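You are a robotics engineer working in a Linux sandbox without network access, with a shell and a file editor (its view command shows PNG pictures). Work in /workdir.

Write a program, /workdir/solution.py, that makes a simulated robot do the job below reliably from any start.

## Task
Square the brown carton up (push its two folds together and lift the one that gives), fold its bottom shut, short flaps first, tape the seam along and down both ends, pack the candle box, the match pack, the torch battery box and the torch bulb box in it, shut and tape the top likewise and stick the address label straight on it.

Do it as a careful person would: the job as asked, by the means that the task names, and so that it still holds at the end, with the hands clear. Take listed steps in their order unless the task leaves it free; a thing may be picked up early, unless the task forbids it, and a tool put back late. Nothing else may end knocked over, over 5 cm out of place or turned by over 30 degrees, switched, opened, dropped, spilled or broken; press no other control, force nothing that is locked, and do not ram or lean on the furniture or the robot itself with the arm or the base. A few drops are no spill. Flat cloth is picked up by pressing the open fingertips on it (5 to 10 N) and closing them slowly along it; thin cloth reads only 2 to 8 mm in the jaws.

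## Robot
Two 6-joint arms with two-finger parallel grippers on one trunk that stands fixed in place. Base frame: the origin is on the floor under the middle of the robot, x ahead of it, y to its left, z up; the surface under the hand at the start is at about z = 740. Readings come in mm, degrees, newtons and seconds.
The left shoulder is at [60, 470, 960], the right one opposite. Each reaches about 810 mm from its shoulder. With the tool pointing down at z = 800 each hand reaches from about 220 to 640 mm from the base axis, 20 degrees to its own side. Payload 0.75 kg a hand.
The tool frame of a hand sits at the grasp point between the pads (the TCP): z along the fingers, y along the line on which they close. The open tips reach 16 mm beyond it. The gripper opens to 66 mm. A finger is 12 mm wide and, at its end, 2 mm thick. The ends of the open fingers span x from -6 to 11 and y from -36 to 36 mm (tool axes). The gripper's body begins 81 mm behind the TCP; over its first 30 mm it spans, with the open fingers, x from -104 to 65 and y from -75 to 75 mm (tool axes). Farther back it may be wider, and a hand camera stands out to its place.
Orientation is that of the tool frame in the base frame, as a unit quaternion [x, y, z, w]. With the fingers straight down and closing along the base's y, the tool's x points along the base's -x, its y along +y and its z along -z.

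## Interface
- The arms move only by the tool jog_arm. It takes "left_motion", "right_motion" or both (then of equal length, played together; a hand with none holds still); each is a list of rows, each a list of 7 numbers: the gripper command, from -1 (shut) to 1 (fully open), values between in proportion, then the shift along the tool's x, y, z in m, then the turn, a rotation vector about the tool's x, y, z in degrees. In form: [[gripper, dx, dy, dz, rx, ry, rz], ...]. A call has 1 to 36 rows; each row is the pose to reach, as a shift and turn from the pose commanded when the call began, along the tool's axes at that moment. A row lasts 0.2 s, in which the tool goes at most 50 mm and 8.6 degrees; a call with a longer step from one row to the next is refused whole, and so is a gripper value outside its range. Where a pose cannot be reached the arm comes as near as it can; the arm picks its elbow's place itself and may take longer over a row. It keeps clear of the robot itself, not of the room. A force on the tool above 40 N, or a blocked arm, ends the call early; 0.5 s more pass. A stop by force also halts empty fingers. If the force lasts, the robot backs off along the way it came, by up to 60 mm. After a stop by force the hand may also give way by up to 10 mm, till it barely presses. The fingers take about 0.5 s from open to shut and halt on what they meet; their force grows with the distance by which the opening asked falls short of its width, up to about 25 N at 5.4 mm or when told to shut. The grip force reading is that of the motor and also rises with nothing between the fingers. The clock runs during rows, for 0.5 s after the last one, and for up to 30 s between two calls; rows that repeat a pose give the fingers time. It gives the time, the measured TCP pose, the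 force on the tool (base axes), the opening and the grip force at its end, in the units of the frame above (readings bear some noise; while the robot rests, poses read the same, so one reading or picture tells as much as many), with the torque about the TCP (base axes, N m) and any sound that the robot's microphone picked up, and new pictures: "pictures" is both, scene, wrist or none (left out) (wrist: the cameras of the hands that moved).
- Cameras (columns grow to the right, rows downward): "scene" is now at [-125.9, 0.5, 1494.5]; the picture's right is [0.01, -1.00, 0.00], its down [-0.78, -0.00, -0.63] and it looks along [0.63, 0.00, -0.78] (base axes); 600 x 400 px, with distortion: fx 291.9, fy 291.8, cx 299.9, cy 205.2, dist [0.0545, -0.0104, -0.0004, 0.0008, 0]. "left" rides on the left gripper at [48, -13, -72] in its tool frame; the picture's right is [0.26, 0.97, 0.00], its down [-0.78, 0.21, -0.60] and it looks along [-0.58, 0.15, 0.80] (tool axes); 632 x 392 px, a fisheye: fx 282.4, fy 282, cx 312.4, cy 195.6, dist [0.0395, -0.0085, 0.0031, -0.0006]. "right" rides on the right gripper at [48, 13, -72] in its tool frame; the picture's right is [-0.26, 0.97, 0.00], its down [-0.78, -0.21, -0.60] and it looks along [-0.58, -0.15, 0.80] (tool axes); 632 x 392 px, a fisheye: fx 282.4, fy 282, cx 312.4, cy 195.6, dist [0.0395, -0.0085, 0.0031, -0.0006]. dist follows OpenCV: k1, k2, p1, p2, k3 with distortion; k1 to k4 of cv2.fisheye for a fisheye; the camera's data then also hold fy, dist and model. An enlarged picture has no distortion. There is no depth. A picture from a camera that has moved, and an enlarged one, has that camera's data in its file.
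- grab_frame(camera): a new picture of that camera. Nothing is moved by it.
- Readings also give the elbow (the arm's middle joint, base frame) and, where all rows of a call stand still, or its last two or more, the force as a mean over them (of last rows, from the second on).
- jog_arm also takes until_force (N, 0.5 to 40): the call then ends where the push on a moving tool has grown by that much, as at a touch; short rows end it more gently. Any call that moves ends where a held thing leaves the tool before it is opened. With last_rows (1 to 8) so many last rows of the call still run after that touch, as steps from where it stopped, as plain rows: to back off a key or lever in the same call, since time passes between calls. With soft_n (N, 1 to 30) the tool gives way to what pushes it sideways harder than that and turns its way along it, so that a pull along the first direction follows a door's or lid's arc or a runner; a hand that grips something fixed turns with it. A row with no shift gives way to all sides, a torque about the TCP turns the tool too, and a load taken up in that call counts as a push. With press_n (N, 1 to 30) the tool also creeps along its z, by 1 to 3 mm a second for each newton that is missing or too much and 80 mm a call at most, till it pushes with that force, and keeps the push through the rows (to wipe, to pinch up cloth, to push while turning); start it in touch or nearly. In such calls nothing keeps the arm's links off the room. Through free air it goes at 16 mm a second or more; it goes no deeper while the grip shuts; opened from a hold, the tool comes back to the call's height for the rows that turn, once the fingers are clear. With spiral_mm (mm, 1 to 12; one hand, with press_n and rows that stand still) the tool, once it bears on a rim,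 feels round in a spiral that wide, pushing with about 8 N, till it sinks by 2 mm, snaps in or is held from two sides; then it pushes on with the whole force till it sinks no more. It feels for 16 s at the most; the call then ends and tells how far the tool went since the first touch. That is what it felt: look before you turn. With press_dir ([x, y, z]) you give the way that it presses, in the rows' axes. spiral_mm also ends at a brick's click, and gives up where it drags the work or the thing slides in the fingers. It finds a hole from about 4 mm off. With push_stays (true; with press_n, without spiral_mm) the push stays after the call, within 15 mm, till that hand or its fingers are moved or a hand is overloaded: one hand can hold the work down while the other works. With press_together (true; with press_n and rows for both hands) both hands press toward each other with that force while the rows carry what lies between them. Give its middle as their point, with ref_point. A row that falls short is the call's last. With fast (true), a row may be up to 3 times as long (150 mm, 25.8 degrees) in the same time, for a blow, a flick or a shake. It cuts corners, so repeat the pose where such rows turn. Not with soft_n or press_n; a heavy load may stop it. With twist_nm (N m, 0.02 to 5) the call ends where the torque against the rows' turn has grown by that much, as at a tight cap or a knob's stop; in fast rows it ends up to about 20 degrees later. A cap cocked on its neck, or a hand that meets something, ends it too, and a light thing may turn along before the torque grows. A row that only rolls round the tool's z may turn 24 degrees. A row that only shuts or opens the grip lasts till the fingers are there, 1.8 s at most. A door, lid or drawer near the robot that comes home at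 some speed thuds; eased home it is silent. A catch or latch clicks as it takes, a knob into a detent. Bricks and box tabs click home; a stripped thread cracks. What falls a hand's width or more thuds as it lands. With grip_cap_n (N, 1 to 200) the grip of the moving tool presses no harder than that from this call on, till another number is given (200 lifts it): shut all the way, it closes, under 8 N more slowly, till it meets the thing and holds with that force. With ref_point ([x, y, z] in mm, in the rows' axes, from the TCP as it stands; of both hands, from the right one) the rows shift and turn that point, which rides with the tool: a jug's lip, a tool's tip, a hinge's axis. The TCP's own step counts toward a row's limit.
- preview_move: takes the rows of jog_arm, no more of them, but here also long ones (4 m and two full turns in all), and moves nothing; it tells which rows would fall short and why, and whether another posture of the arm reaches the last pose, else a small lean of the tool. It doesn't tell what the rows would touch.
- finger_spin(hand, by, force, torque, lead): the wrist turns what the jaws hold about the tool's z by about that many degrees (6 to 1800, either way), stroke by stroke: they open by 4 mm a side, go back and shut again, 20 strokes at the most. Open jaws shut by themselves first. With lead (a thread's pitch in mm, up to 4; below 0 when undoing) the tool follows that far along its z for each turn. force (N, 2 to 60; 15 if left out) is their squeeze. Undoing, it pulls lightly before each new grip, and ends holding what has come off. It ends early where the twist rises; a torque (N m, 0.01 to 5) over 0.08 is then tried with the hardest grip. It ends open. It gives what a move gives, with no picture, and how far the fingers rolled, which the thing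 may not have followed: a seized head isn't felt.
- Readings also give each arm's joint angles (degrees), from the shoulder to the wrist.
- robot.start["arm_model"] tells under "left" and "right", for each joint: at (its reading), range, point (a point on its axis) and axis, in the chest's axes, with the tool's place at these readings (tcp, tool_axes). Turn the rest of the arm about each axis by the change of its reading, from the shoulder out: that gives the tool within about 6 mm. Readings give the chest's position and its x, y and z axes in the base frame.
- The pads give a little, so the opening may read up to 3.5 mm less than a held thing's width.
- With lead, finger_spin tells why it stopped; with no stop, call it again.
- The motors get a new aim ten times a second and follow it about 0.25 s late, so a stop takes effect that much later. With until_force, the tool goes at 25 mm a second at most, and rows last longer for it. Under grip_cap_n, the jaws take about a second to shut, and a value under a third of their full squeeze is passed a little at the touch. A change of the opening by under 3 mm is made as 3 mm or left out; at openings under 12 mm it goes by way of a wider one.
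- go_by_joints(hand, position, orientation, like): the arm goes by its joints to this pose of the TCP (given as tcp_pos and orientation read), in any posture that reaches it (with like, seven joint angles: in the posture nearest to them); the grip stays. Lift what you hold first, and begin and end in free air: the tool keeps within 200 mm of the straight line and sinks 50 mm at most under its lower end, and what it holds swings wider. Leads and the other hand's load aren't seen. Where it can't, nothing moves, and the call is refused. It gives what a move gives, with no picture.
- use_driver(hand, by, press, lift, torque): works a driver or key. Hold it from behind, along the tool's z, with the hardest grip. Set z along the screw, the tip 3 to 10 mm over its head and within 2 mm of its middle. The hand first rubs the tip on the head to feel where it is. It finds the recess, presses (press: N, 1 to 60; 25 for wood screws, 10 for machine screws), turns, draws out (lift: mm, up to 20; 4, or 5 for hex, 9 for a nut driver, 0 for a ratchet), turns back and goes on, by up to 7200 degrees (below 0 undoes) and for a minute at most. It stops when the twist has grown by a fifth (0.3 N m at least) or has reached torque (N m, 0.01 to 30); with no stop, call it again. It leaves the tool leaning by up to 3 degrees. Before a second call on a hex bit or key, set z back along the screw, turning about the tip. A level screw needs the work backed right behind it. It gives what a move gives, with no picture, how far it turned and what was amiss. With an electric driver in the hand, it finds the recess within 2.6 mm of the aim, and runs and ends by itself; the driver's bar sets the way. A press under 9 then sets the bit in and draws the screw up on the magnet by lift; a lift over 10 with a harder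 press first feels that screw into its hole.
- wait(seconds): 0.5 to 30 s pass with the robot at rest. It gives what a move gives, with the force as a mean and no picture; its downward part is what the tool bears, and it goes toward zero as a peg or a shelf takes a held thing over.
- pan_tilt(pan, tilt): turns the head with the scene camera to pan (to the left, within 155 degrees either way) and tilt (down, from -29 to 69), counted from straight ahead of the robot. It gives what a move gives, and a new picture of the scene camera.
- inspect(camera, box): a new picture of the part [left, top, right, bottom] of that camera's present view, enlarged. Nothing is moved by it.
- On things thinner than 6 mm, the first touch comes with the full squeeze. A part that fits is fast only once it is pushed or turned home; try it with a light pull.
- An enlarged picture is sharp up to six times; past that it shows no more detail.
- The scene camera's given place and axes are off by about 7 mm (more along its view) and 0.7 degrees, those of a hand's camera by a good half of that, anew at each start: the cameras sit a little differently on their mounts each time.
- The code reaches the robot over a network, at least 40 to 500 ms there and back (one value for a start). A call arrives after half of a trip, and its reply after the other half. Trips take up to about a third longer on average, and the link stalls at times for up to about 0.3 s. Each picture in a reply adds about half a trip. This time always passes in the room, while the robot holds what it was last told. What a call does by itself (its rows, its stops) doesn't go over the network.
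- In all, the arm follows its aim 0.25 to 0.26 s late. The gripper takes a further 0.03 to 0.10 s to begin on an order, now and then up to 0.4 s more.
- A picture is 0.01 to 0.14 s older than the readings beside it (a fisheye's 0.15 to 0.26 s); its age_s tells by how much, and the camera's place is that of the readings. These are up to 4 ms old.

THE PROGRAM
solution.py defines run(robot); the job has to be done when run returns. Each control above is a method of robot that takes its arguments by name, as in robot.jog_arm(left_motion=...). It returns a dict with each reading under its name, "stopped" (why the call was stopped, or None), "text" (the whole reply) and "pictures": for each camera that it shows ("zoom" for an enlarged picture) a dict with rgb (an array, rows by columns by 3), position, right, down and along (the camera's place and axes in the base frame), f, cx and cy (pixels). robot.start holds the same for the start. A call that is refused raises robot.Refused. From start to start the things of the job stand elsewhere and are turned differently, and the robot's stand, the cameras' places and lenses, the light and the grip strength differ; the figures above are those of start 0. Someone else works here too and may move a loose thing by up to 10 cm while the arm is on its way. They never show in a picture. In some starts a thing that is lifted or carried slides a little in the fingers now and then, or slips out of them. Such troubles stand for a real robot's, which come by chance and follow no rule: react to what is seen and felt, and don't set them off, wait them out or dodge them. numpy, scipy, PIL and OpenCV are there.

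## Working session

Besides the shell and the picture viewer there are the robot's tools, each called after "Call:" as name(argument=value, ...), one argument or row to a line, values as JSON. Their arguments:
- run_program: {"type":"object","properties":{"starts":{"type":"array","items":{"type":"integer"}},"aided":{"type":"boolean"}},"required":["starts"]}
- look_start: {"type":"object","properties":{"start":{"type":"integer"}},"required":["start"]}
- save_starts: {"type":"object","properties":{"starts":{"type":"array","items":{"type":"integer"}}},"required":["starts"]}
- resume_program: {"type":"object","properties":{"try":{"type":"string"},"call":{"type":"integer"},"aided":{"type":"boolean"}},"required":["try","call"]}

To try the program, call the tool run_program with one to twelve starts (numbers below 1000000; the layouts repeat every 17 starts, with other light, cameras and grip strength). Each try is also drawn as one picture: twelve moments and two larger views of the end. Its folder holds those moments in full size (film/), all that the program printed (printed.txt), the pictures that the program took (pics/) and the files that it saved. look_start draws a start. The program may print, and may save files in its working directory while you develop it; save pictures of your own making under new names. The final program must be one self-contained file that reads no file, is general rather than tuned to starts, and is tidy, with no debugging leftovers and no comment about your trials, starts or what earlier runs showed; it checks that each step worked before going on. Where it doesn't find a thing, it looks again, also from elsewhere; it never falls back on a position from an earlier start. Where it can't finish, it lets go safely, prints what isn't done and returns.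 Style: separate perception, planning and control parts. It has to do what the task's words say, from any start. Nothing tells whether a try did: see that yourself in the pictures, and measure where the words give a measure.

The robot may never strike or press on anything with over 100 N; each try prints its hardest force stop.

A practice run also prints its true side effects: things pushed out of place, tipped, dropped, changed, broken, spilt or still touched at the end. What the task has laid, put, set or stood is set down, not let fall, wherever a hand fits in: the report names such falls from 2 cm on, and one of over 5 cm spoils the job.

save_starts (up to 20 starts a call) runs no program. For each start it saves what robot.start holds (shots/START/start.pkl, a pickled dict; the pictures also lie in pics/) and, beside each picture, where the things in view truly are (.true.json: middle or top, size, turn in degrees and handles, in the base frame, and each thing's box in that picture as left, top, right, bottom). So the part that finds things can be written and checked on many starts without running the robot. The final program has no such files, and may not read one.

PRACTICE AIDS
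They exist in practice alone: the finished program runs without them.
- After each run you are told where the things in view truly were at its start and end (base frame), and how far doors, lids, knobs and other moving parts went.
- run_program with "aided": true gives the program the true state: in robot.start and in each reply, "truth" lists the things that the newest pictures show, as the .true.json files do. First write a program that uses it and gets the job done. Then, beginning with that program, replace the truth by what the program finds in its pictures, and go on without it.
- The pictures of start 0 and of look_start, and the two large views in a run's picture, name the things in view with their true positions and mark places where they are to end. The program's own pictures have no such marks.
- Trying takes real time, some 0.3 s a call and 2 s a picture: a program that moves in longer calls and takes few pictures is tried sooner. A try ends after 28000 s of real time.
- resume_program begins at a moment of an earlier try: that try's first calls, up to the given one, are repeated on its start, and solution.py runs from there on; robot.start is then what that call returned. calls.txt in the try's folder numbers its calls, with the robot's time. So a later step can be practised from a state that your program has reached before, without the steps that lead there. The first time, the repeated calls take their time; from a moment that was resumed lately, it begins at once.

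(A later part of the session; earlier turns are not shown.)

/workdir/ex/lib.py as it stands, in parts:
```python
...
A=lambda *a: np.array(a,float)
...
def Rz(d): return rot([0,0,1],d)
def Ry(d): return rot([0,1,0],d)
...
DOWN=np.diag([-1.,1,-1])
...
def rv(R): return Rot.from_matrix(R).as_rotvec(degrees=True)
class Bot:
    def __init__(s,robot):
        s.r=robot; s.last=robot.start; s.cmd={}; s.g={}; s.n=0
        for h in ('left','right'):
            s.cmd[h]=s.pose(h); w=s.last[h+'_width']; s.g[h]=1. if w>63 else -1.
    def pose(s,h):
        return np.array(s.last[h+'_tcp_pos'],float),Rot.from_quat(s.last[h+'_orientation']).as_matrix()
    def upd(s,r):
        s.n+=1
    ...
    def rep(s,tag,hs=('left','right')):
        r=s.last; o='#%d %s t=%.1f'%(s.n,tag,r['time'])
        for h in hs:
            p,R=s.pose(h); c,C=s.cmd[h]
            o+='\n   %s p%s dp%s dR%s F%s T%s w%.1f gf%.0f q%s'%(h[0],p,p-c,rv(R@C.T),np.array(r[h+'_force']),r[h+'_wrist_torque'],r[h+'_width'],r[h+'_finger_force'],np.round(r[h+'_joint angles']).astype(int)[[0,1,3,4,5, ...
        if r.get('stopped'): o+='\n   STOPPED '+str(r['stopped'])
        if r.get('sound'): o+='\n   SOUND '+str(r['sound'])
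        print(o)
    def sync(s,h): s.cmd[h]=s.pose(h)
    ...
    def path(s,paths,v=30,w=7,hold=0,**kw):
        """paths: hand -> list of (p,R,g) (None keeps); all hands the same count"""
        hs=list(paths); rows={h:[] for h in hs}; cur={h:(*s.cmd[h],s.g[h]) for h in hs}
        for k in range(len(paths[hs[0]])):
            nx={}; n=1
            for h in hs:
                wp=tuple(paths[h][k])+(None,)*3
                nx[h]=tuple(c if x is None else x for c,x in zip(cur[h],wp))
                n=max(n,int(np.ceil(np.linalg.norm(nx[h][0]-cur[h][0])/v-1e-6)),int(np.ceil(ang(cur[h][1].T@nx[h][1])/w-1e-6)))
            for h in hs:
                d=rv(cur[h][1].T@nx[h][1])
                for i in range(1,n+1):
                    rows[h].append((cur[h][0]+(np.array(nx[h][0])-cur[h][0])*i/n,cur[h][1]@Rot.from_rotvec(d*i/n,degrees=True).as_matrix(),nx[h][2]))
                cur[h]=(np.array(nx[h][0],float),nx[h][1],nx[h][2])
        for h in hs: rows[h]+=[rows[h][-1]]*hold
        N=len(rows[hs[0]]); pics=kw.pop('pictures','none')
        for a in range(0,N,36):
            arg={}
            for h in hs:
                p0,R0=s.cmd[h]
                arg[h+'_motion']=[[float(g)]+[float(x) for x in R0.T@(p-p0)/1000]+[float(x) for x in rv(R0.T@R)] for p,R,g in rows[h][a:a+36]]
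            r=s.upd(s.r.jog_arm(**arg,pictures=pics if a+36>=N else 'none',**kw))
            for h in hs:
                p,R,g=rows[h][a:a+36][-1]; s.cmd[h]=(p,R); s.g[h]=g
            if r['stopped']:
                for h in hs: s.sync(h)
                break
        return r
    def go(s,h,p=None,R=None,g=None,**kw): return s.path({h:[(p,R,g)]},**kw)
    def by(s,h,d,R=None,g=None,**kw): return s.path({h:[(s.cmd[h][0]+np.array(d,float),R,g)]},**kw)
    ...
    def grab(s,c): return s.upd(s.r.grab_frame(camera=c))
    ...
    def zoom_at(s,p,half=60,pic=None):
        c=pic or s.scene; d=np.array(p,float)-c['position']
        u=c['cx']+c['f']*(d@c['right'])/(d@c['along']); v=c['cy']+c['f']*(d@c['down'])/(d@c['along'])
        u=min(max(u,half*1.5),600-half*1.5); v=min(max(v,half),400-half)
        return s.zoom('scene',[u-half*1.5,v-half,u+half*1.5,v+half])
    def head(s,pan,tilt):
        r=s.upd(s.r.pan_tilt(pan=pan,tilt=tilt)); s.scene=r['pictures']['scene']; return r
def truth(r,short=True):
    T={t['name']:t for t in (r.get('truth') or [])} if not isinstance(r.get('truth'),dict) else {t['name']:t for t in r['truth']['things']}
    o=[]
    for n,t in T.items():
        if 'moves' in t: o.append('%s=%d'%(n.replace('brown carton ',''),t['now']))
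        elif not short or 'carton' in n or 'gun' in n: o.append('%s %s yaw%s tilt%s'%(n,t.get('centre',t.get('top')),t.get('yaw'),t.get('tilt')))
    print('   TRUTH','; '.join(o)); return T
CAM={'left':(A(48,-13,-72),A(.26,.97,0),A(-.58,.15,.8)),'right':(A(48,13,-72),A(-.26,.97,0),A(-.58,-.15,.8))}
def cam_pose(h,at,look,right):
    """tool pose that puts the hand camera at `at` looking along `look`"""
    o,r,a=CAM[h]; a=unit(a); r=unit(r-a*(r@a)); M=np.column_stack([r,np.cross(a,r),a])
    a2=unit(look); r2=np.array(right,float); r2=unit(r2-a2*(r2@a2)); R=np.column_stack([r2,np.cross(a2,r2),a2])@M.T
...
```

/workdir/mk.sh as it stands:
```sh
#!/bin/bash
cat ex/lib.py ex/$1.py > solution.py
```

View /workdir/m.png

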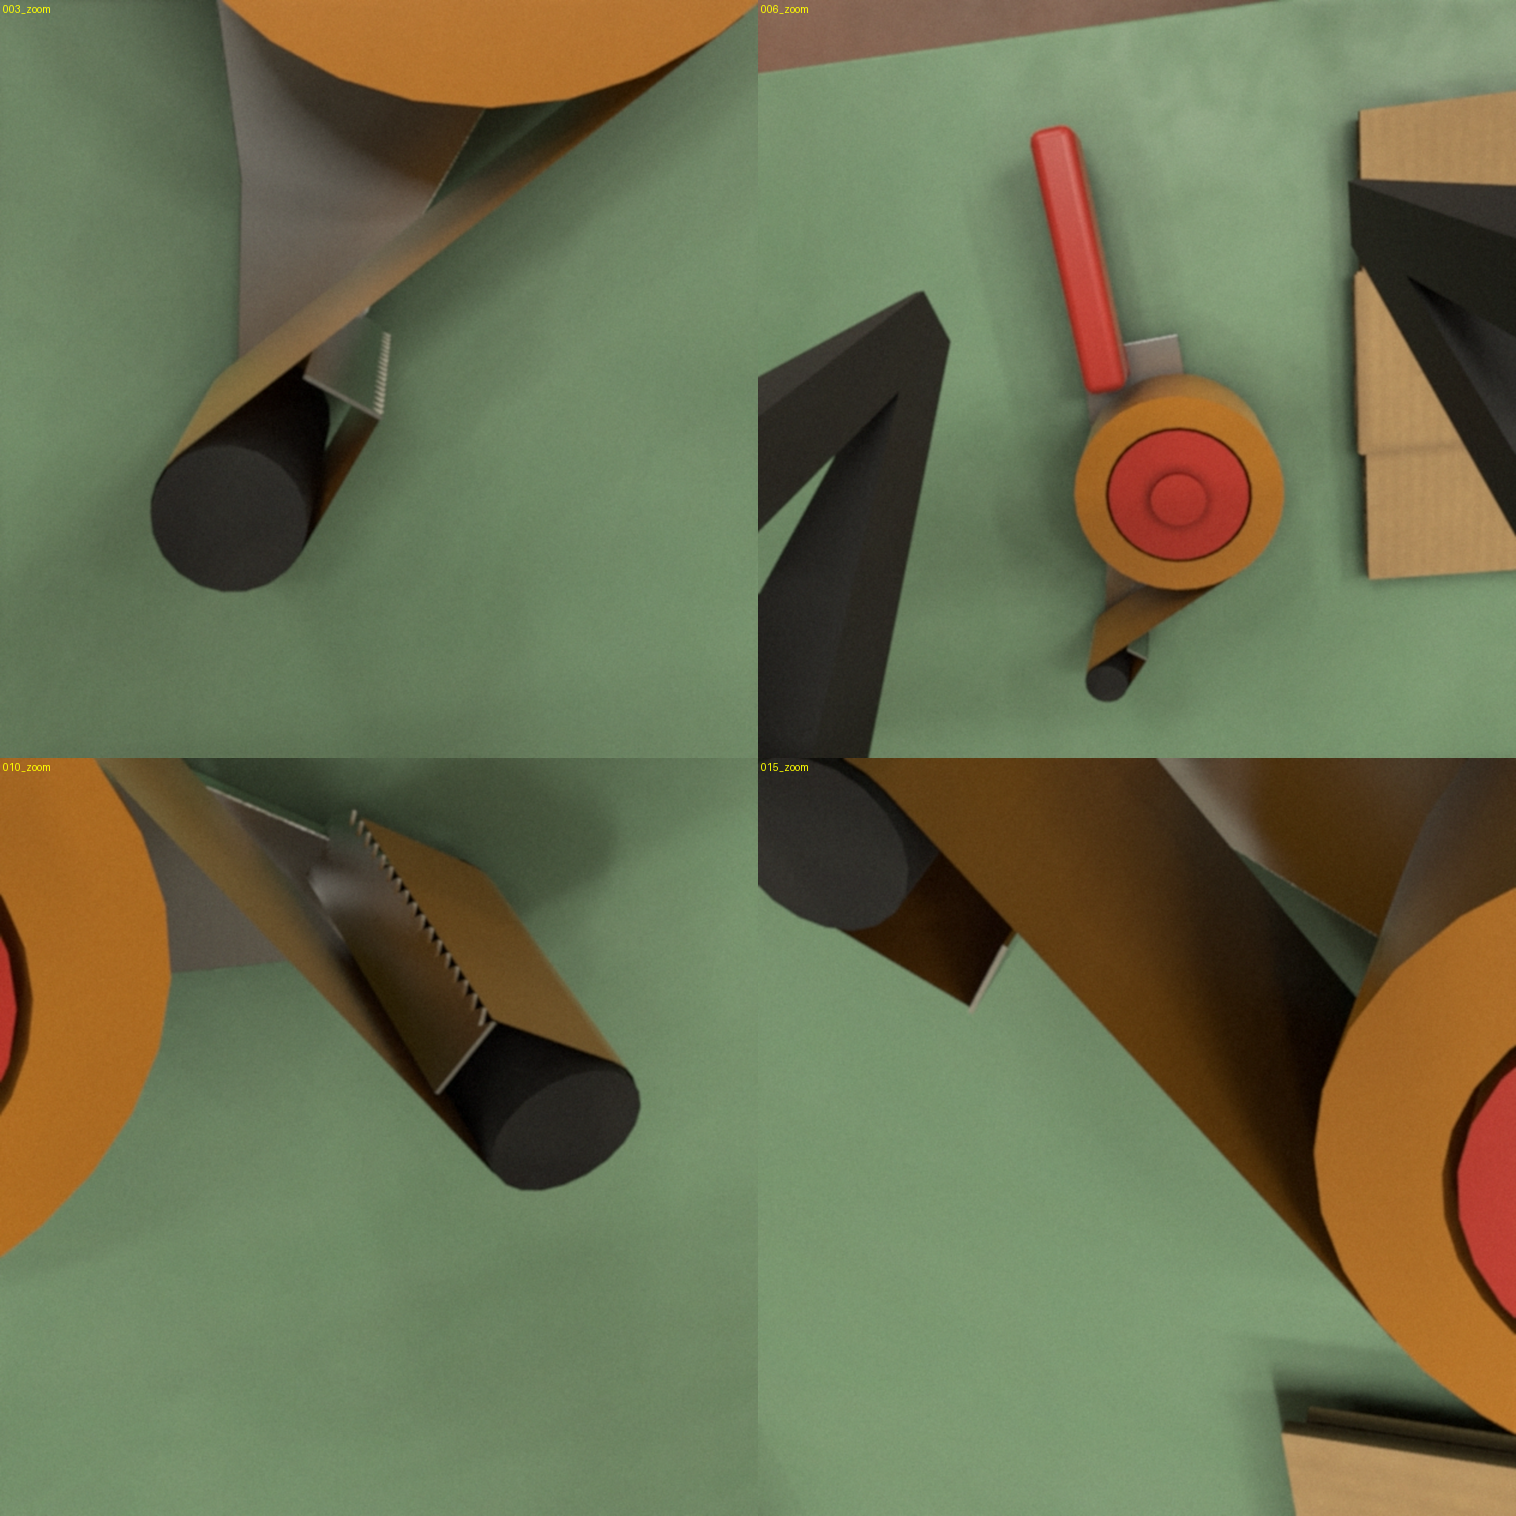

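```bash
cd /workdir; cat >> ex/lib.py <<'E'
SH={'left':A(60,470,960),'right':A(60,-470,960)}
LO=A(-175,-104,2,-175,-105,-175); HI=A(175,70,178,175,126,175)
def ik(h,p,R,flip=False):
    U=np.hypot(59.5,300); F=300.; a0=np.arctan2(59.5,300)
    d=np.array(p)-199.7*R[:,2]-SH[h]; q1=np.arctan2(d[1],d[0]); r=np.hypot(d[0],d[1])
    c=(r*r+d[2]**2-U*U-F*F)/(2*U*F)
    if abs(c)>1: return None
    de=np.arccos(c); q2=np.arctan2(r,d[2])-np.arctan2(F*np.sin(de),U+F*np.cos(de))-a0; q4=de+a0
    W=(Rz(np.degrees(q1))@Ry(np.degrees(q2+q4))).T@R
    q6=np.arccos(np.clip(W[2,2],-1,1)); q5=np.arctan2(W[1,2],W[0,2]); q7=np.arctan2(W[2,1],-W[2,0])
    q=np.degrees([q1,q2,q4,q5,q6,q7])
    if flip: q[3]+=180; q[4]*=-1; q[5]+=180
    q=(q+180)%360-180
    if h=='left': q[[0,3,5]]*=-1
    return q
def margin(h,p,R):
    q=ik(h,p,R)
    return -99 if q is None else min((q-LO).min(),(HI-q).min(),q[2]-22)
def tilt(az,t,roll=0):
    """tool pointing down, leaning so that it points toward azimuth az by t degrees; closing line level for roll 0"""
    return Rz(az)@Ry(-t)@DOWN@Rz(roll)
def tip(p,R,o=(2.5,0,16)): return np.array(p,float)-R@np.array(o,float)
E
python3 - <<'E'
import re
s=open('ex/lib.py').read()
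s=s.replace("""            if r['stopped']:
                for h in hs: s.sync(h)""","""            if 'short' in r['text']: print('SHORT',[l for l in r['text'].split('\\n') if 'short' in l])
            if r['stopped'] or 'short' in r['text']:
                for h in hs: s.sync(h)""")
s=s.replace("""        N=len(rows[hs[0]]);""","""        for h in hs:
            m=[margin(h,p,R) for p,R,g in rows[h]]
            if min(m)<0: print('WARN margin',h,round(min(m)),int(np.argmin(m)),len(m),ik(h,*rows[h][int(np.argmin(m))][:2]))
        N=len(rows[hs[0]]);""")
open('ex/lib.py','w').write(s)
E
cat > ex/e2.py <<'E'
def run(robot):
    b=Bot(robot)
    b.go('right',A(330,-400,1100),DOWN)
    b.go('left',A(330,50,1100),DOWN)
    b.head(0,35)
    for R,g in ((tilt(-90,80),1),(tilt(-90,80,60),1),(tilt(-90,80,-30),1),(tilt(-90,80,60),-1)):
        p=A(300,-50,1200)
        b.go('left',p,R,g,hold=3); b.zoom_at(p-R[:,2]*70,60)
    b.go('left',A(330,150,1050),DOWN,1)
    b.head(-15,50)
    c=A(394,-195,740); yaw=-96; e1=Rz(yaw)[:,0]; Z=A(0,0,1)
    RL=tilt(yaw,42); RR=tilt(yaw+180,30)
    pl=tip(c-e1*122+Z*4,RL); pr=tip(c+e1*290+Z*3,RR)
    print(margin('left',pl,RL),margin('right',pr,RR))
    b.path({'left':[(pl+Z*150,RL,1),(pl+Z*30,RL,1)],'right':[(pr+Z*150,RR,1),(pr+Z*30,RR,1)]},hold=2); b.rep('above')
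    b.by('left',-Z*50,v=5,until_force=6); b.rep('L down',['left'])
    b.by('right',-Z*50,v=5,until_force=6); b.rep('R down',['right'])
    b.zoom_at(c+e1*80,70); b.grab('left'); b.grab('right')
    p0=b.cmd['right'][0]
    b.by('right',-e1*25,v=4); b.rep('push'); truth(b.zoom_at(c+e1*80,70))
    for ths in ((8,14,20),(30,40,50),(60,75,90),(100,110)):
        b.path({'right':[(p0-e1*(25+160*(1-np.cos(np.radians(t))))+Z*(160*np.sin(np.radians(t))-8),None,None) for t in ths]},v=6); b.rep('arc %d'%ths[-1]); truth(b.zoom_at(c+e1*80+Z*50,70))
    b.by('right',e1*120+Z*10,v=10); b.rep('off'); truth(b.zoom_at(c+e1*80+Z*50,70))
E
./mk.sh e2
```

```text
(no output)
```

Call:
run_program(
  starts=[10],
  aided=true,
)

```text
start 10: the program ran to its end; ended at 58 s after 31 calls; force stops 0; side effects: none; picture: runs/005_start10/film.png
truly, at the start (base frame, mm): brown carton middle [394.0, -195.0, 742.0], turned -96.0 degrees; candle box middle [416.0, 52.0, 758.0], turned -49.0 degrees; brown carton inside top [349.0, -190.0, 823.0], turned -96.0 degrees; match pack middle [328.0, 184.0, 755.0], turned 82.0 degrees; torch battery box middle [498.0, 296.0, 755.0], turned -171.0 degrees; torch bulb box middle [551.0, 32.0, 757.0], turned 94.0 degrees; address label middle [558.0, 154.0, 815.0], turned -82.0 degrees; brown carton left bottom flap middle [311.0, -151.0, 748.0], turned to 0.0 degrees (shut 90.0, open 0.0); brown carton front bottom flap middle [303.0, -185.0, 742.0], turned to 0.0 degrees (shut 90.0, open 0.0); brown carton left wall middle [398.0, -160.0, 748.0], turned to 2.0 degrees (shut 90.0, open 0.0); label feeder middle [584.0, 158.0, 777.0], turned -82.0 degrees; brown carton left top flap middle [484.0, -170.0, 748.0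], turned to 0.0 degrees (shut 90.0, open 0.0); brown carton back bottom flap middle [285.0, -344.0, 751.0], turned to 0.0 degrees (shut 90.0, open 0.0); brown carton front top flap middle [484.0, -205.0, 742.0], turned to 0.0 degrees (shut 90.0, open 0.0); brown carton back wall middle [376.0, -354.0, 751.0], turned to 178.0 degrees (shut 90.0, open 0.0)
truly, at the end (base frame, mm): brown carton middle [401.0, -179.0, 742.0], turned -100.0 degrees; candle box middle [416.0, 52.0, 758.0], turned -49.0 degrees; brown carton inside top [357.0, -171.0, 823.0], turned -100.0 degrees; match pack middle [328.0, 184.0, 755.0], turned 82.0 degrees; torch battery box middle [498.0, 296.0, 755.0], turned -171.0 degrees; torch bulb box middle [551.0, 32.0, 757.0], turned 94.0 degrees; address label middle [558.0, 154.0, 815.0], turned -82.0 degrees; brown carton left wall middle [407.0, -144.0, 748.0], turned to 2.0 degrees (shut 90.0, open 0.0); brown carton left bottom flap middle [321.0, -129.0, 748.0], turned to 0.0 degrees (shut 90.0, open 0.0); brown carton left top flap middle [493.0, -159.0, 748.0], turned to 0.0 degrees (shut 90.0, open 0.0); brown carton front bottom flap middle [311.0, -163.0, 742.0], turned to 0.0 degrees (shut 90.0, open 0.0); brown carton front top flap middle [491.0, -194.0, 742.0], turned to 0.0 degrees (shut 90.0, open 0.0); brown carton back wall middle [374.0, -336.0, 751.0], turned to 178.0 degrees (shut 90.0, open 0.0); brown carton back top flap middle [464.0, -352.0, 751.0], turned to 0.0 degrees (shut 90.0, open 0.0); brown carton back bottom flap middle [284.0, -321.0, 751.0], turned to 0.0 degrees (shut 90.0, open 0.0); brown carton right bottom flap middle [282.0, -356.0, 745.0], turned to -0.0 degrees (shut 90.0, open 0.0)
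truly, parts that move: brown carton left bottom flap turns from 90 (shut) to 0 (open) degrees: 0 at the start, 0 to 0 on the way, 0 at the end; brown carton front bottom flap turns from 90 (shut) to 0 (open) degrees: 0 at the start, 0 to 0 on the way, 0 at the end; brown carton left wall turns from 90 (shut) to 0 (open) degrees: 2 at the start, 2 to 2 on the way, 2 at the end; brown carton left top flap turns from 90 (shut) to 0 (open) degrees: 0 at the start, 0 to 0 on the way, 0 at the end; brown carton back bottom flap turns from 90 (shut) to 0 (open) degrees: 0 at the start, 0 to 0 on the way, 0 at the end; brown carton front top flap turns from 90 (shut) to 0 (open) degrees: 0 at the start, 0 to 0 on the way, 0 at the end; brown carton back wall turns from 90 (shut) to 0 (open) degrees: 178 at the start, 178 to 178 on the way, 178 at the end; brown carton back top flap turns from 90 (shut) to 0 (open) degrees: 0 at the start, 0 to 0 on the way, 0 at the end
iltNone; left wall=2; right wall=2; left bottom flap=0; left top flap=0; back wall=178; right bottom flap=0; front bottom flap=0; back top flap=0; front top flap=0
#24 arc 50 t=46.6
   l p[404.5 -64.9 768.1] dp[-0.3  0.4 -0.1] dR[-0.1  0.1  0. ] F[-6.   5.5  0.3] T[-0.08, -0.12, 0.18] w65.7 gf0 q[ 48  57  64  51  41 -83]
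   r p[ 369.7 -403.   872.6] dp[-1.8 -1.4 -2.9] dR[-0.4  0.7 -0.4] F[ 0.9  0.1 -7.3] T[-0.06, -0.2, -0.16] w66.0 gf0 q[  -7    6  129   39   54 -116]
   TRUTH brown carton [401.0, -179.0, 742.0] yaw-100.0 tilt0; brown carton inside [357.0, -171.0, 823.0] yaw-100.0 tiltNone; left wall=2; left bottom flap=0; left top flap=0; right wall=2; back wall=178; front bottom flap=0; front top flap=0; right bottom flap=0; back top flap=0
#26 arc 90 t=51.3
   l p[404.5 -64.9 768.1] dp[-0.3  0.4 -0.1] dR[-0.1  0.1  0. ] F[-5.8  5.2  1.2] T[-0.11, -0.11, 0.14] w65.7 gf0 q[ 48  57  64  51  41 -83]
   r p[ 381.3 -301.2  913.3] dp[-0.9 -1.9  0.4] dR[-0.6  0.  -0.3] F[-6.  -2.6  0.7] T[0.12, 0.23, 0.11] w66.0 gf0 q[ 12   2 122  38  51 -95]
   TRUTH brown carton [401.0, -179.0, 742.0] yaw-100.0 tilt0; brown carton inside [357.0, -171.0, 823.0] yaw-100.0 tiltNone; left wall=2; left bottom flap=0; left top flap=0; front bottom flap=0; front top flap=0; back wall=178; right wall=2; back top flap=0; back bottom flap=0
#28 arc 110 t=54.2
   l p[404.5 -64.9 768.1] dp[-0.3  0.4 -0.1] dR[-0.1  0.1  0. ] F[-5.1  4.4  0.2] T[-0.06, -0.12, 0.19] w65.7 gf0 q[ 48  57  64  51  41 -83]
   r p[ 387.4 -249.   903.1] dp[-0.6 -4.1 -0.2] dR[-0.9 -0.1 -0.1] F[-6.9 -3.9  2. ] T[-0.04, 0.19, 0.2] w66.0 gf0 q[ 21   7 119  38  46 -88]
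   TRUTH brown carton [401.0, -179.0, 742.0] yaw-100.0 tilt0; brown carton inside [357.0, -171.0, 823.0] yaw-100.0 tiltNone; left wall=2; left bottom flap=0; left top flap=0; front bottom flap=0; front top flap=0; back wall=178; back bottom flap=0; back top flap=0; right wall=2
#30 off t=57.7
   l p[404.5 -64.9 768.1] dp[-0.3  0.4 -0.1] dR[-0.1  0.1  0. ] F[-4.7  4.9  0.8] T[-0.08, -0.11, 0.16] w65.7 gf0 q[ 48  57  64  51  41 -83]
   r p[ 378.4 -364.1  911.1] dp[ 3.   0.1 -2.2] dR[-0.6  0.1 -0.4] F[ 9.3  1.1 -4. ] T[-0.02, -0.24, -0.21] w66.0 gf0 q[   1    1  125   38   56 -105]
   TRUTH brown carton [401.0, -179.0, 742.0] yaw-100.0 tilt0; brown carton inside [357.0, -171.0, 823.0] yaw-100.0 tiltNone; left wall=2; left bottom flap=0; left top flap=0; front bottom flap=0; front top flap=0; back wall=178; right wall=2; back top flap=0; back bottom flap=0
```

```bash
cd /workdir; python3 mont.py last 3 1 zoom; head -c 3500 runs/005*/printed.txt
```

```text
runs/005_start10 (1800, 1584) 11
WARN margin left -2 2 3 [ 57.3  40.   20.4  -0.  119.6  57.3]
11.48166597915025 31.647266707715403
#14 above t=33.2
   l p[407.7 -68.3 794.7] dp[ 0.  -3.4  7.1] dR[-0.4 -0.2 -0.4] F[-0.5 -0.2  3.2] T[0.11, 0.1, -0.16] w65.7 gf0 q[ 48  55  64  49  42 -81]
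   r p[ 365.2 -484.5  788.1] dp[ 2.1  4.7 -0. ] dR[ 1.1 -0.2 -0.3] F[ 0.1 -1.   3.8] T[0.15, 0.19, 0.17] w66.0 gf0 q[ -22   21  128   42   48 -139]
#15 L down t=35.1
   l p[404.8 -65.3 768.2] dp[0. 0. 0.] dR[0. 0. 0.] F[ 1.9 -2.6 -2. ] T[-0.01, 0.15, -0.04] w65.7 gf0 q[ 48  57  64  51  40 -83]
   STOPPED stopped in row 6 (left hand): the force on the tool changed by as much as was asked; the commanded pose now lies on the row's line, as far along as the tool got
#16 R down t=37.2
   r p[ 362.9 -483.3  760.9] dp[0. 0. 0.] dR[0. 0. 0.] F[ 1.8 -0.6 -3.4] T[-0.2, -0.25, -0.09] w66.0 gf0 q[ -22   26  128   45   45 -144]
   STOPPED stopped in row 7 (right hand): the force on the tool changed by as much as was asked; the commanded pose now lies on the row's line, as far along as the tool got
#20 push t=40.0
   l p[404.5 -64.9 768.1] dp[-0.3  0.4 -0.1] dR[-0.1  0.1  0. ] F[-5.5  6.2  1.3] T[-0.08, -0.1, 0.15] w65.7 gf0 q[ 48  57  64  51  41 -83]
   r p[ 368.2 -460.1  761. ] dp[ 2.7 -1.7  0.1] dR[-0.2  0.  -0. ] F[ 6.  -2.5 -4.6] T[0.14, 0.11, 0.16] w66.0 gf0 q[ -17   26  129   48   43 -142]
   TRUTH brown carton [401.0, -179.0, 742.0] yaw-100.0 tilt0; brown carton inside [357.0, -171.0, 823.0] yaw-100.0 tiltNone; left wall=2; right wall=2; left bottom flap=0; back wall=178; left top flap=0; right bottom flap=0; back top flap=0; front bottom flap=0; front top flap=0
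#22 arc 20 t=42.7
   l p[404.5 -64.9 768.1] dp[-0.3  0.4 -0.1] dR[-0.1  0.1  0. ] F[-5.9  4.7  0.2] T[-0.08, -0.14, 0.16] w65.7 gf0 q[ 48  57  64  51  41 -83]
   r p[ 369.6 -451.4  806.7] dp[ 3.1 -2.6 -0.9] dR[-0.3 -0.  -0.5] F[ 6.7 -2.  -6.1] T[-0.14, -0.18, -0.16] w66.0 gf0 q[ -16   17  130   43   48 -133]
   TRUTH brown carton [401.0, -179.0, 742.0] yaw-100.0 tilt0; brown carton inside [357.0, -171.0, 823.0] yaw-100.0 tiltNone; left wall=2; right wall=2; left bottom flap=0; left top flap=0; back wall=178; right bottom flap=0; front bottom flap=0; back top flap=0; front top flap=0
#24 arc 50 t=46.6
   l p[404.5 -64.9 768.1] dp[-0.3  0.4 -0.1] dR[-0.1  0.1  0. ] F[-6.   5.5  0.3] T[-0.08, -0.12, 0.18] w65.7 gf0 q[ 48  57  64  51  41 -83]
   r p[ 369.7 -403.   872.6] dp[-1.8 -1.4 -2.9] dR[-0.4  0.7 -0.4] F[ 0.9  0.1 -7.3] T[-0.06, -0.2, -0.16] w66.0 gf0 q[  -7    6  129   39   54 -116]
   TRUTH brown carton [401.0, -179.0, 742.0] yaw-100.0 tilt0; brown carton inside [357.0, -171.0, 823.0] yaw-100.0 tiltNone; left wall=2; left bottom flap=0; left top flap=0; right wall=2; back wall=178; front bottom flap=0; front top flap=0; right bottom flap=0; back top flap=0
#26 arc 90 t=51.3
   l p[404.5 -64.9 768.1] dp[-0.3  0.4 -0.1] dR[-0.1  0.1  0. ] F[-5.8  5.2  1.2] T[-0.11, -0.11, 0.14] w65.7 gf0 q[ 48  57  64  51  41 -83]
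   r p[ 381.3 -301.2  913.3] dp[-0.9 -1.9  0.4] dR[-0.6  0.  -0.3] F[-6.  -2.6  0.7] T[0.12, 0.23, 0.11] w66.0 gf0 q[ 12   2 122  38  51 -95]
   TRUTH brown carton [401.0, -179.0, 742.0] yaw-100.0 tilt0; brown carton inside [357.0, -171.0, 823.0] yaw-100.0 tiltNone; left wall=2; left bottom flap=0; left top flap=0; front bottom flap=0; front top flap=0; back wall=178; right wall=2; back top flap=0; back bottom flap=0
#28 arc 110 t=54.2
   l p[404.5 -64.9 768.1] dp[-0.3  0.4 -0.1] dR[-0.1  0.1  0. ] F[-5.1  4.4  0.2] T[-0.
```

View /workdir/m.png

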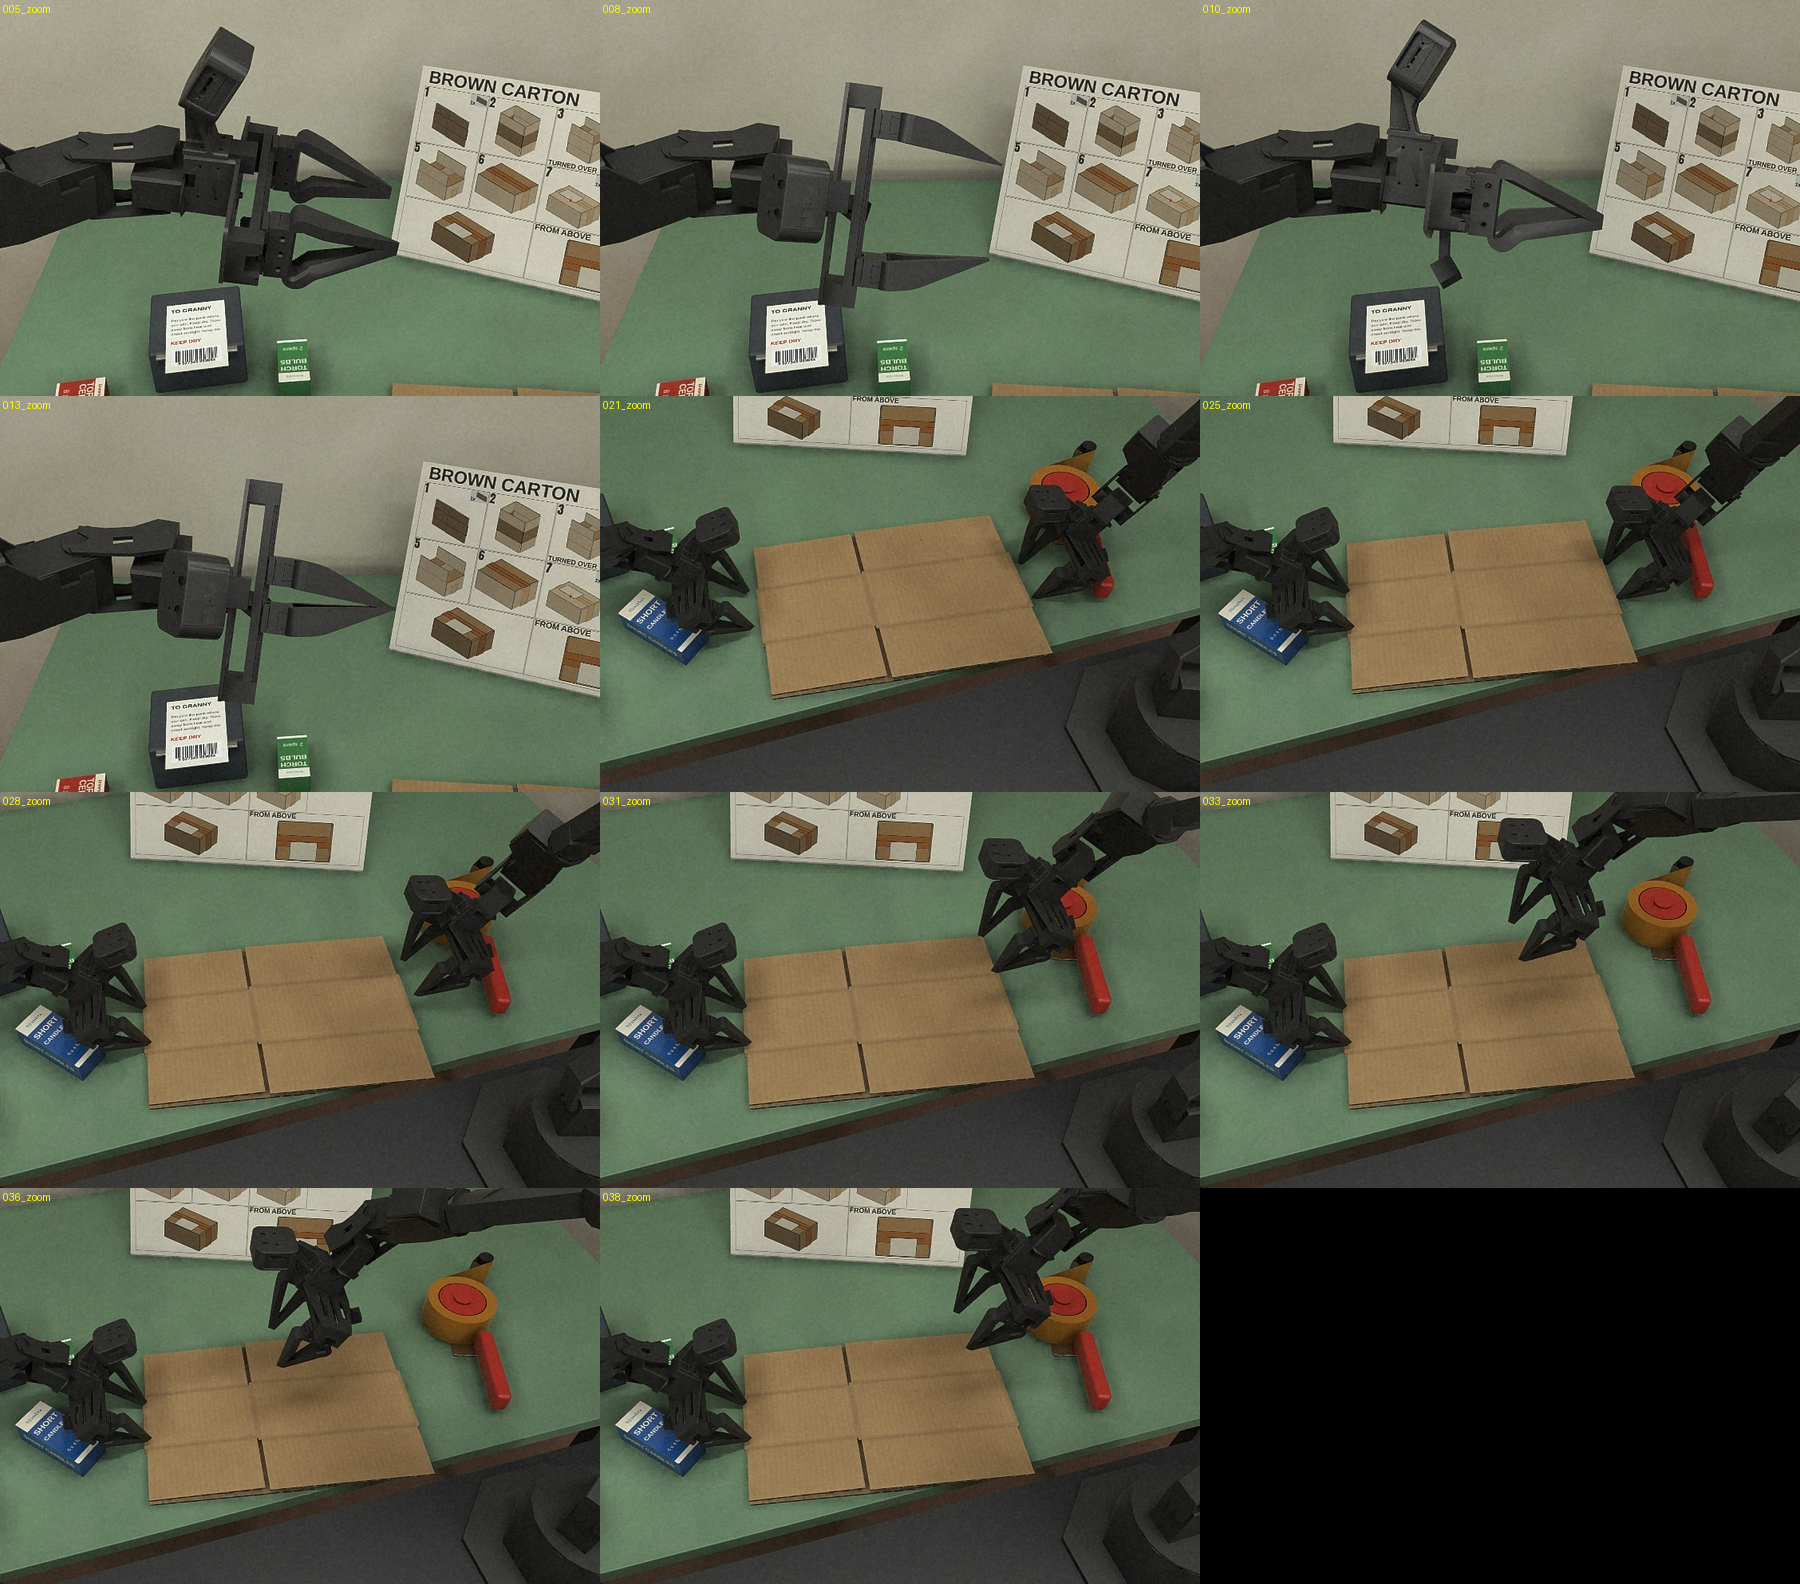

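```bash
cd /workdir; python3 - <<'E'
s=open('ex/lib.py').read()
a=s.index('def truth('); b=s.index('CAM={')
s=s[:a]+'''def truth(r,short=True):
    T={t['name']:t for t in (r.get('truth') or [])}
    o=[]
    for n in sorted(T):
        t=T[n]
        if 'moves' in t:
            w=n.replace('brown carton ','').split()
            if t['now']!=0: o.append('%s=%d'%(''.join(x[0] for x in w),t['now']))
        elif not short or n=='brown carton' or 'gun' in n: o.append('%s %s y%d t%s'%(n.split()[-1],[int(x) for x in t.get('centre',t.get('top'))],t.get('yaw'),t.get('tilt')))
    print('   TRUTH','; '.join(o)); return T
'''+s[b:]
s=s.replace("""o+='\\n   STOPPED '+str(r['stopped'])""","""o+=' STOP '+str(r['stopped'])[:70]""")
s=s.replace("""o+='\\n   %s p%s dp%s dR%s F%s T%s w%.1f gf%.0f q%s'%(h[0],p,p-c,rv(R@C.T),np.array(r[h+'_force']),r[h+'_wrist_torque'],r[h+'_width'],r[h+'_finger_force'],np.round(r[h+'_joint angles']).astype(int)[[0,1,3,4,5,6]])""",
"""o+=' | %s p%s dp%s dR%s F%s w%.1f'%(h[0].upper(),ii(p),ii(p-c),ii(rv(R@C.T)),ii(r[h+'_force']),r[h+'_width'])""")
s=s.replace("class Bot:","def ii(v): return '('+','.join('%d'%round(x) for x in v)+')'\nclass Bot:")
s=s.replace("""            if r['stopped'] or 'short' in r['text']:
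                for h in hs: s.sync(h)""","""            if r['stopped'] or 'short' in r['text']:
                for h in hs:
                    if 'on the row' in str(r['stopped']):
                        P=np.array([start[h][0]]+[x[0] for x in rows[h][a:a+36]]); k=min(int(r['stopped'].split('row ')[1].split()[0].strip(':')),len(P)-1)
                        m=s.pose(h)[0]; d=P[k]-P[k-1]; t=(m-P[k-1])@d/max(d@d,1e-9)
                        s.cmd[h]=(P[k-1]+d*t,rows[h][a+k-1][1])
                    else: s.sync(h)""")
s=s.replace("            arg={}\n","            arg={}; start=dict(s.cmd)\n")
open('ex/lib.py','w').write(s)
E
cat > ex/e2.py <<'E'
def run(robot):
    b=Bot(robot)
    b.head(-15,50)
    c=A(394,-195,740); yaw=-96; e1=Rz(yaw)[:,0]; Z=A(0,0,1)
    RL=tilt(yaw,31); RR=tilt(yaw+180,30)
    pl=tip(c-e1*122+Z*4,RL); pr=tip(c+e1*290+Z*3,RR)
    print(margin('left',pl,RL),margin('right',pr,RR))
    b.path({'left':[(pl+Z*150,RL,1),(pl+Z*30,RL,1)],'right':[(pr+Z*150,RR,1),(pr+Z*30,RR,1)]},hold=2); b.rep('above')
    b.by('left',-Z*50,v=5,until_force=6); b.rep('L down',['left'])
    b.by('right',-Z*50,v=5,until_force=6); b.rep('R down',['right'])
    b.by('right',-e1*25,v=4); b.rep('push')
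    for k in range(4):
        b.by('right',-e1*5,v=4); b.rep('push')
    truth(b.zoom_at(c+e1*80,70))
    p0=b.cmd['right'][0]
    for ths in ((4,8,),(14,20),(30,40,50),(60,75,90),(100,110)):
        b.path({'right':[(p0-e1*(160*(1-np.cos(np.radians(t))))+Z*(160*np.sin(np.radians(t))),None,None) for t in ths]},v=6); b.rep('arc %d'%ths[-1]); truth(b.zoom_at(c+e1*80+Z*50,70))
    b.by('right',e1*120+Z*10,v=10); b.rep('off'); truth(b.zoom_at(c+e1*80+Z*50,70))
E
./mk.sh e2
```

```text
(no output)
```

Call:
run_program(
  starts=[10],
  aided=true,
)

```text
start 10: the program ran to its end; ended at 36 s after 22 calls; force stops 0; side effects: none; picture: runs/006_start10/film.png
truly, at the start (base frame, mm): brown carton middle [394.0, -195.0, 742.0], turned -96.0 degrees; candle box middle [416.0, 52.0, 758.0], turned -49.0 degrees; brown carton inside top [349.0, -190.0, 823.0], turned -96.0 degrees; match pack middle [328.0, 184.0, 755.0], turned 82.0 degrees; torch battery box middle [498.0, 296.0, 755.0], turned -171.0 degrees; torch bulb box middle [551.0, 32.0, 757.0], turned 94.0 degrees; address label middle [558.0, 154.0, 815.0], turned -82.0 degrees; brown carton left bottom flap middle [311.0, -151.0, 748.0], turned to 0.0 degrees (shut 90.0, open 0.0); brown carton front bottom flap middle [303.0, -185.0, 742.0], turned to 0.0 degrees (shut 90.0, open 0.0); brown carton left wall middle [398.0, -160.0, 748.0], turned to 2.0 degrees (shut 90.0, open 0.0); label feeder middle [584.0, 158.0, 777.0], turned -82.0 degrees; brown carton left top flap middle [484.0, -170.0, 748.0], turned to 0.0 degrees (shut 90.0, open 0.0); brown carton back bottom flap middle [285.0, -344.0, 751.0], turned to 0.0 degrees (shut 90.0, open 0.0); brown carton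 front top flap middle [484.0, -205.0, 742.0], turned to 0.0 degrees (shut 90.0, open 0.0); brown carton back wall middle [376.0, -354.0, 751.0], turned to 178.0 degrees (shut 90.0, open 0.0)
truly, at the end (base frame, mm): brown carton middle [408.0, -162.0, 742.0], turned -102.0 degrees; candle box middle [416.0, 52.0, 758.0], turned -49.0 degrees; brown carton inside top [365.0, -153.0, 823.0], turned -102.0 degrees; match pack middle [328.0, 184.0, 755.0], turned 82.0 degrees; torch battery box middle [498.0, 296.0, 755.0], turned -171.0 degrees; torch bulb box middle [551.0, 32.0, 757.0], turned 94.0 degrees; address label middle [558.0, 154.0, 815.0], turned -82.0 degrees; brown carton left wall middle [416.0, -128.0, 748.0], turned to 2.0 degrees (shut 90.0, open 0.0); brown carton left bottom flap middle [330.0, -109.0, 748.0], turned to 0.0 degrees (shut 90.0, open 0.0); brown carton left top flap middle [501.0, -146.0, 748.0], turned to 0.0 degrees (shut 90.0, open 0.0); brown carton front bottom flap middle [319.0, -143.0, 742.0], turned to 0.0 degrees (shut 90.0, open 0.0); brown carton front top flap middle [497.0, -181.0, 742.0], turned to 0.0 degrees (shut 90.0, open 0.0); brown carton back wall middle [375.0, -318.0, 751.0], turned to 178.0 degrees (shut 90.0, open 0.0); brown carton back top flap middle [464.0, -338.0, 751.0], turned to 0.0 degrees (shut 90.0, open 0.0); brown carton back bottom flap middle [285.0, -299.0, 751.0], turned to 0.0 degrees (shut 90.0, open 0.0); brown carton right bottom flap middle [282.0, -334.0, 745.0], turned to -0.0 degrees (shut 90.0, open 0.0)
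truly, parts that move: brown carton left bottom flap turns from 90 (shut) to 0 (open) degrees: 0 at the start, 0 to 0 on the way, 0 at the end; brown carton front bottom flap turns from 90 (shut) to 0 (open) degrees: 0 at the start, 0 to 0 on the way, 0 at the end; brown carton left wall turns from 90 (shut) to 0 (open) degrees: 2 at the start, 2 to 2 on the way, 2 at the end; brown carton left top flap turns from 90 (shut) to 0 (open) degrees: 0 at the start, 0 to 0 on the way, 0 at the end; brown carton back bottom flap turns from 90 (shut) to 0 (open) degrees: 0 at the start, 0 to 0 on the way, 0 at the end; brown carton front top flap turns from 90 (shut) to 0 (open) degrees: 0 at the start, 0 to 0 on the way, 0 at the end; brown carton back wall turns from 90 (shut) to 0 (open) degrees: 178 at the start, 178 to 178 on the way, 178 at the end; brown carton back top flap turns from 90 (shut) to 0 (open) degrees: 0 at the start, 0 to 0 on the way, 0 at the end
9.266531735231808 31.647266707715403
#2 above t=6.3 | L p(408,-70,795) dp(1,-3,6) dR(0,0,0) F(0,-3,4) w66.0 | R p(364,-485,790) dp(1,4,2) dR(1,0,0) F(1,-2,4) w66.0
#3 L down t=8.0 | L p(406,-69,773) dp(-1,-1,0) dR(0,0,0) F(5,-8,-3) w66.0 STOP stopped in row 5 (left hand): the force on the tool changed by as much
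#4 R down t=10.3 | R p(362,-485,761) dp(-1,4,0) dR(1,0,0) F(-1,0,2) w65.7 STOP stopped in row 8 (right hand): the force on the tool changed by as muc
#5 push t=12.4 | L p(407,-69,772) dp(-1,-1,0) dR(0,0,0) F(3,-3,0) w66.0 | R p(368,-467,761) dp(2,-2,0) dR(1,0,-1) F(4,-4,-4) w66.0
#6 push t=13.5 | L p(407,-69,772) dp(-1,-1,0) dR(0,0,0) F(3,-4,0) w66.0 | R p(368,-461,761) dp(2,-2,0) dR(1,0,-1) F(4,-6,-1) w65.7
#7 push t=14.6 | L p(407,-69,772) dp(-1,-1,0) dR(0,0,0) F(3,-3,-1) w66.0 | R p(369,-451,761) dp(2,3,0) dR(1,0,0) F(4,-4,-4) w66.0
#8 push t=15.6 | L p(407,-69,772) dp(-1,-1,0) dR(0,0,0) F(3,-3,1) w66.0 | R p(369,-451,761) dp(2,-1,0) dR(1,0,-1) F(3,-6,0) w65.7
#9 push t=16.7 | L p(407,-69,772) dp(-1,-1,0) dR(0,0,0) F(3,-3,0) w66.0 | R p(370,-442,761) dp(2,3,0) dR(1,0,0) F(5,-2,-2) w66.0
   TRUTH carton [408, -162, 742] y-102 t0; bw=178; lw=2
#11 arc 8 t=18.4 | L p(407,-69,772) dp(-1,-1,0) dR(0,0,0) F(3,-3,0) w66.0 | R p(370,-440,781) dp(2,3,-3) dR(1,0,0) F(6,-1,-7) w66.0
   TRUTH carton [408, -162, 742] y-102 t0; bw=178; lw=2
#13 arc 20 t=20.6 | L p(407,-69,772) dp(-1,-1,0) dR(0,0,0) F(2,-3,0) w66.0 | R p(370,-432,813) dp(1,3,-3) dR(1,1,0) F(5,0,-7) w66.0
   TRUTH carton [408, -162, 742] y-102 t0; bw=178; lw=2
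#15 arc 50 t=24.5 | L p(407,-69,772) dp(-1,-1,0) dR(0,0,0) F(3,-4,0) w66.0 | R p(372,-387,879) dp(-2,1,-4) dR(1,1,0) F(0,0,-6) w66.0
   TRUTH carton [408, -162, 742] y-102 t0; bw=178; lw=2
#17 arc 90 t=29.2 | L p(407,-69,772) dp(-1,-1,0) dR(0,0,0) F(2,-3,0) w66.0 | R p(382,-286,923) dp(-2,-1,2) dR(0,0,0) F(-7,-3,0) w66.0
   TRUTH carton [408, -162, 742] y-102 t0; bw=178; lw=2
#19 arc 110 t=32.1 | L p(407,-69,772) dp(-1,-1,0) dR(0,0,0) F(3,-3,0) w66.0 | R p(388,-232,913) dp(-2,-2,2) dR(0,0,0) F(-7,-3,0) w66.0
   TRUTH carton [408, -162, 742] y-102 t0; bw=178; lw=2
#21 off t=35.7 | L p(407,-69,772) dp(-1,-1,0) dR(0,0,0) F(3,-3,0) w66.0 | R p(380,-348,920) dp(3,2,-1) dR(1,1,0) F(9,1,-3) w66.0
   TRUTH carton [408, -162, 742] y-102 t0; bw=178; lw=2
```

```bash
cd /workdir; python3 mont.py last 3 0.8 zoom
```

```text
runs/006_start10 (1440, 948) 7
```

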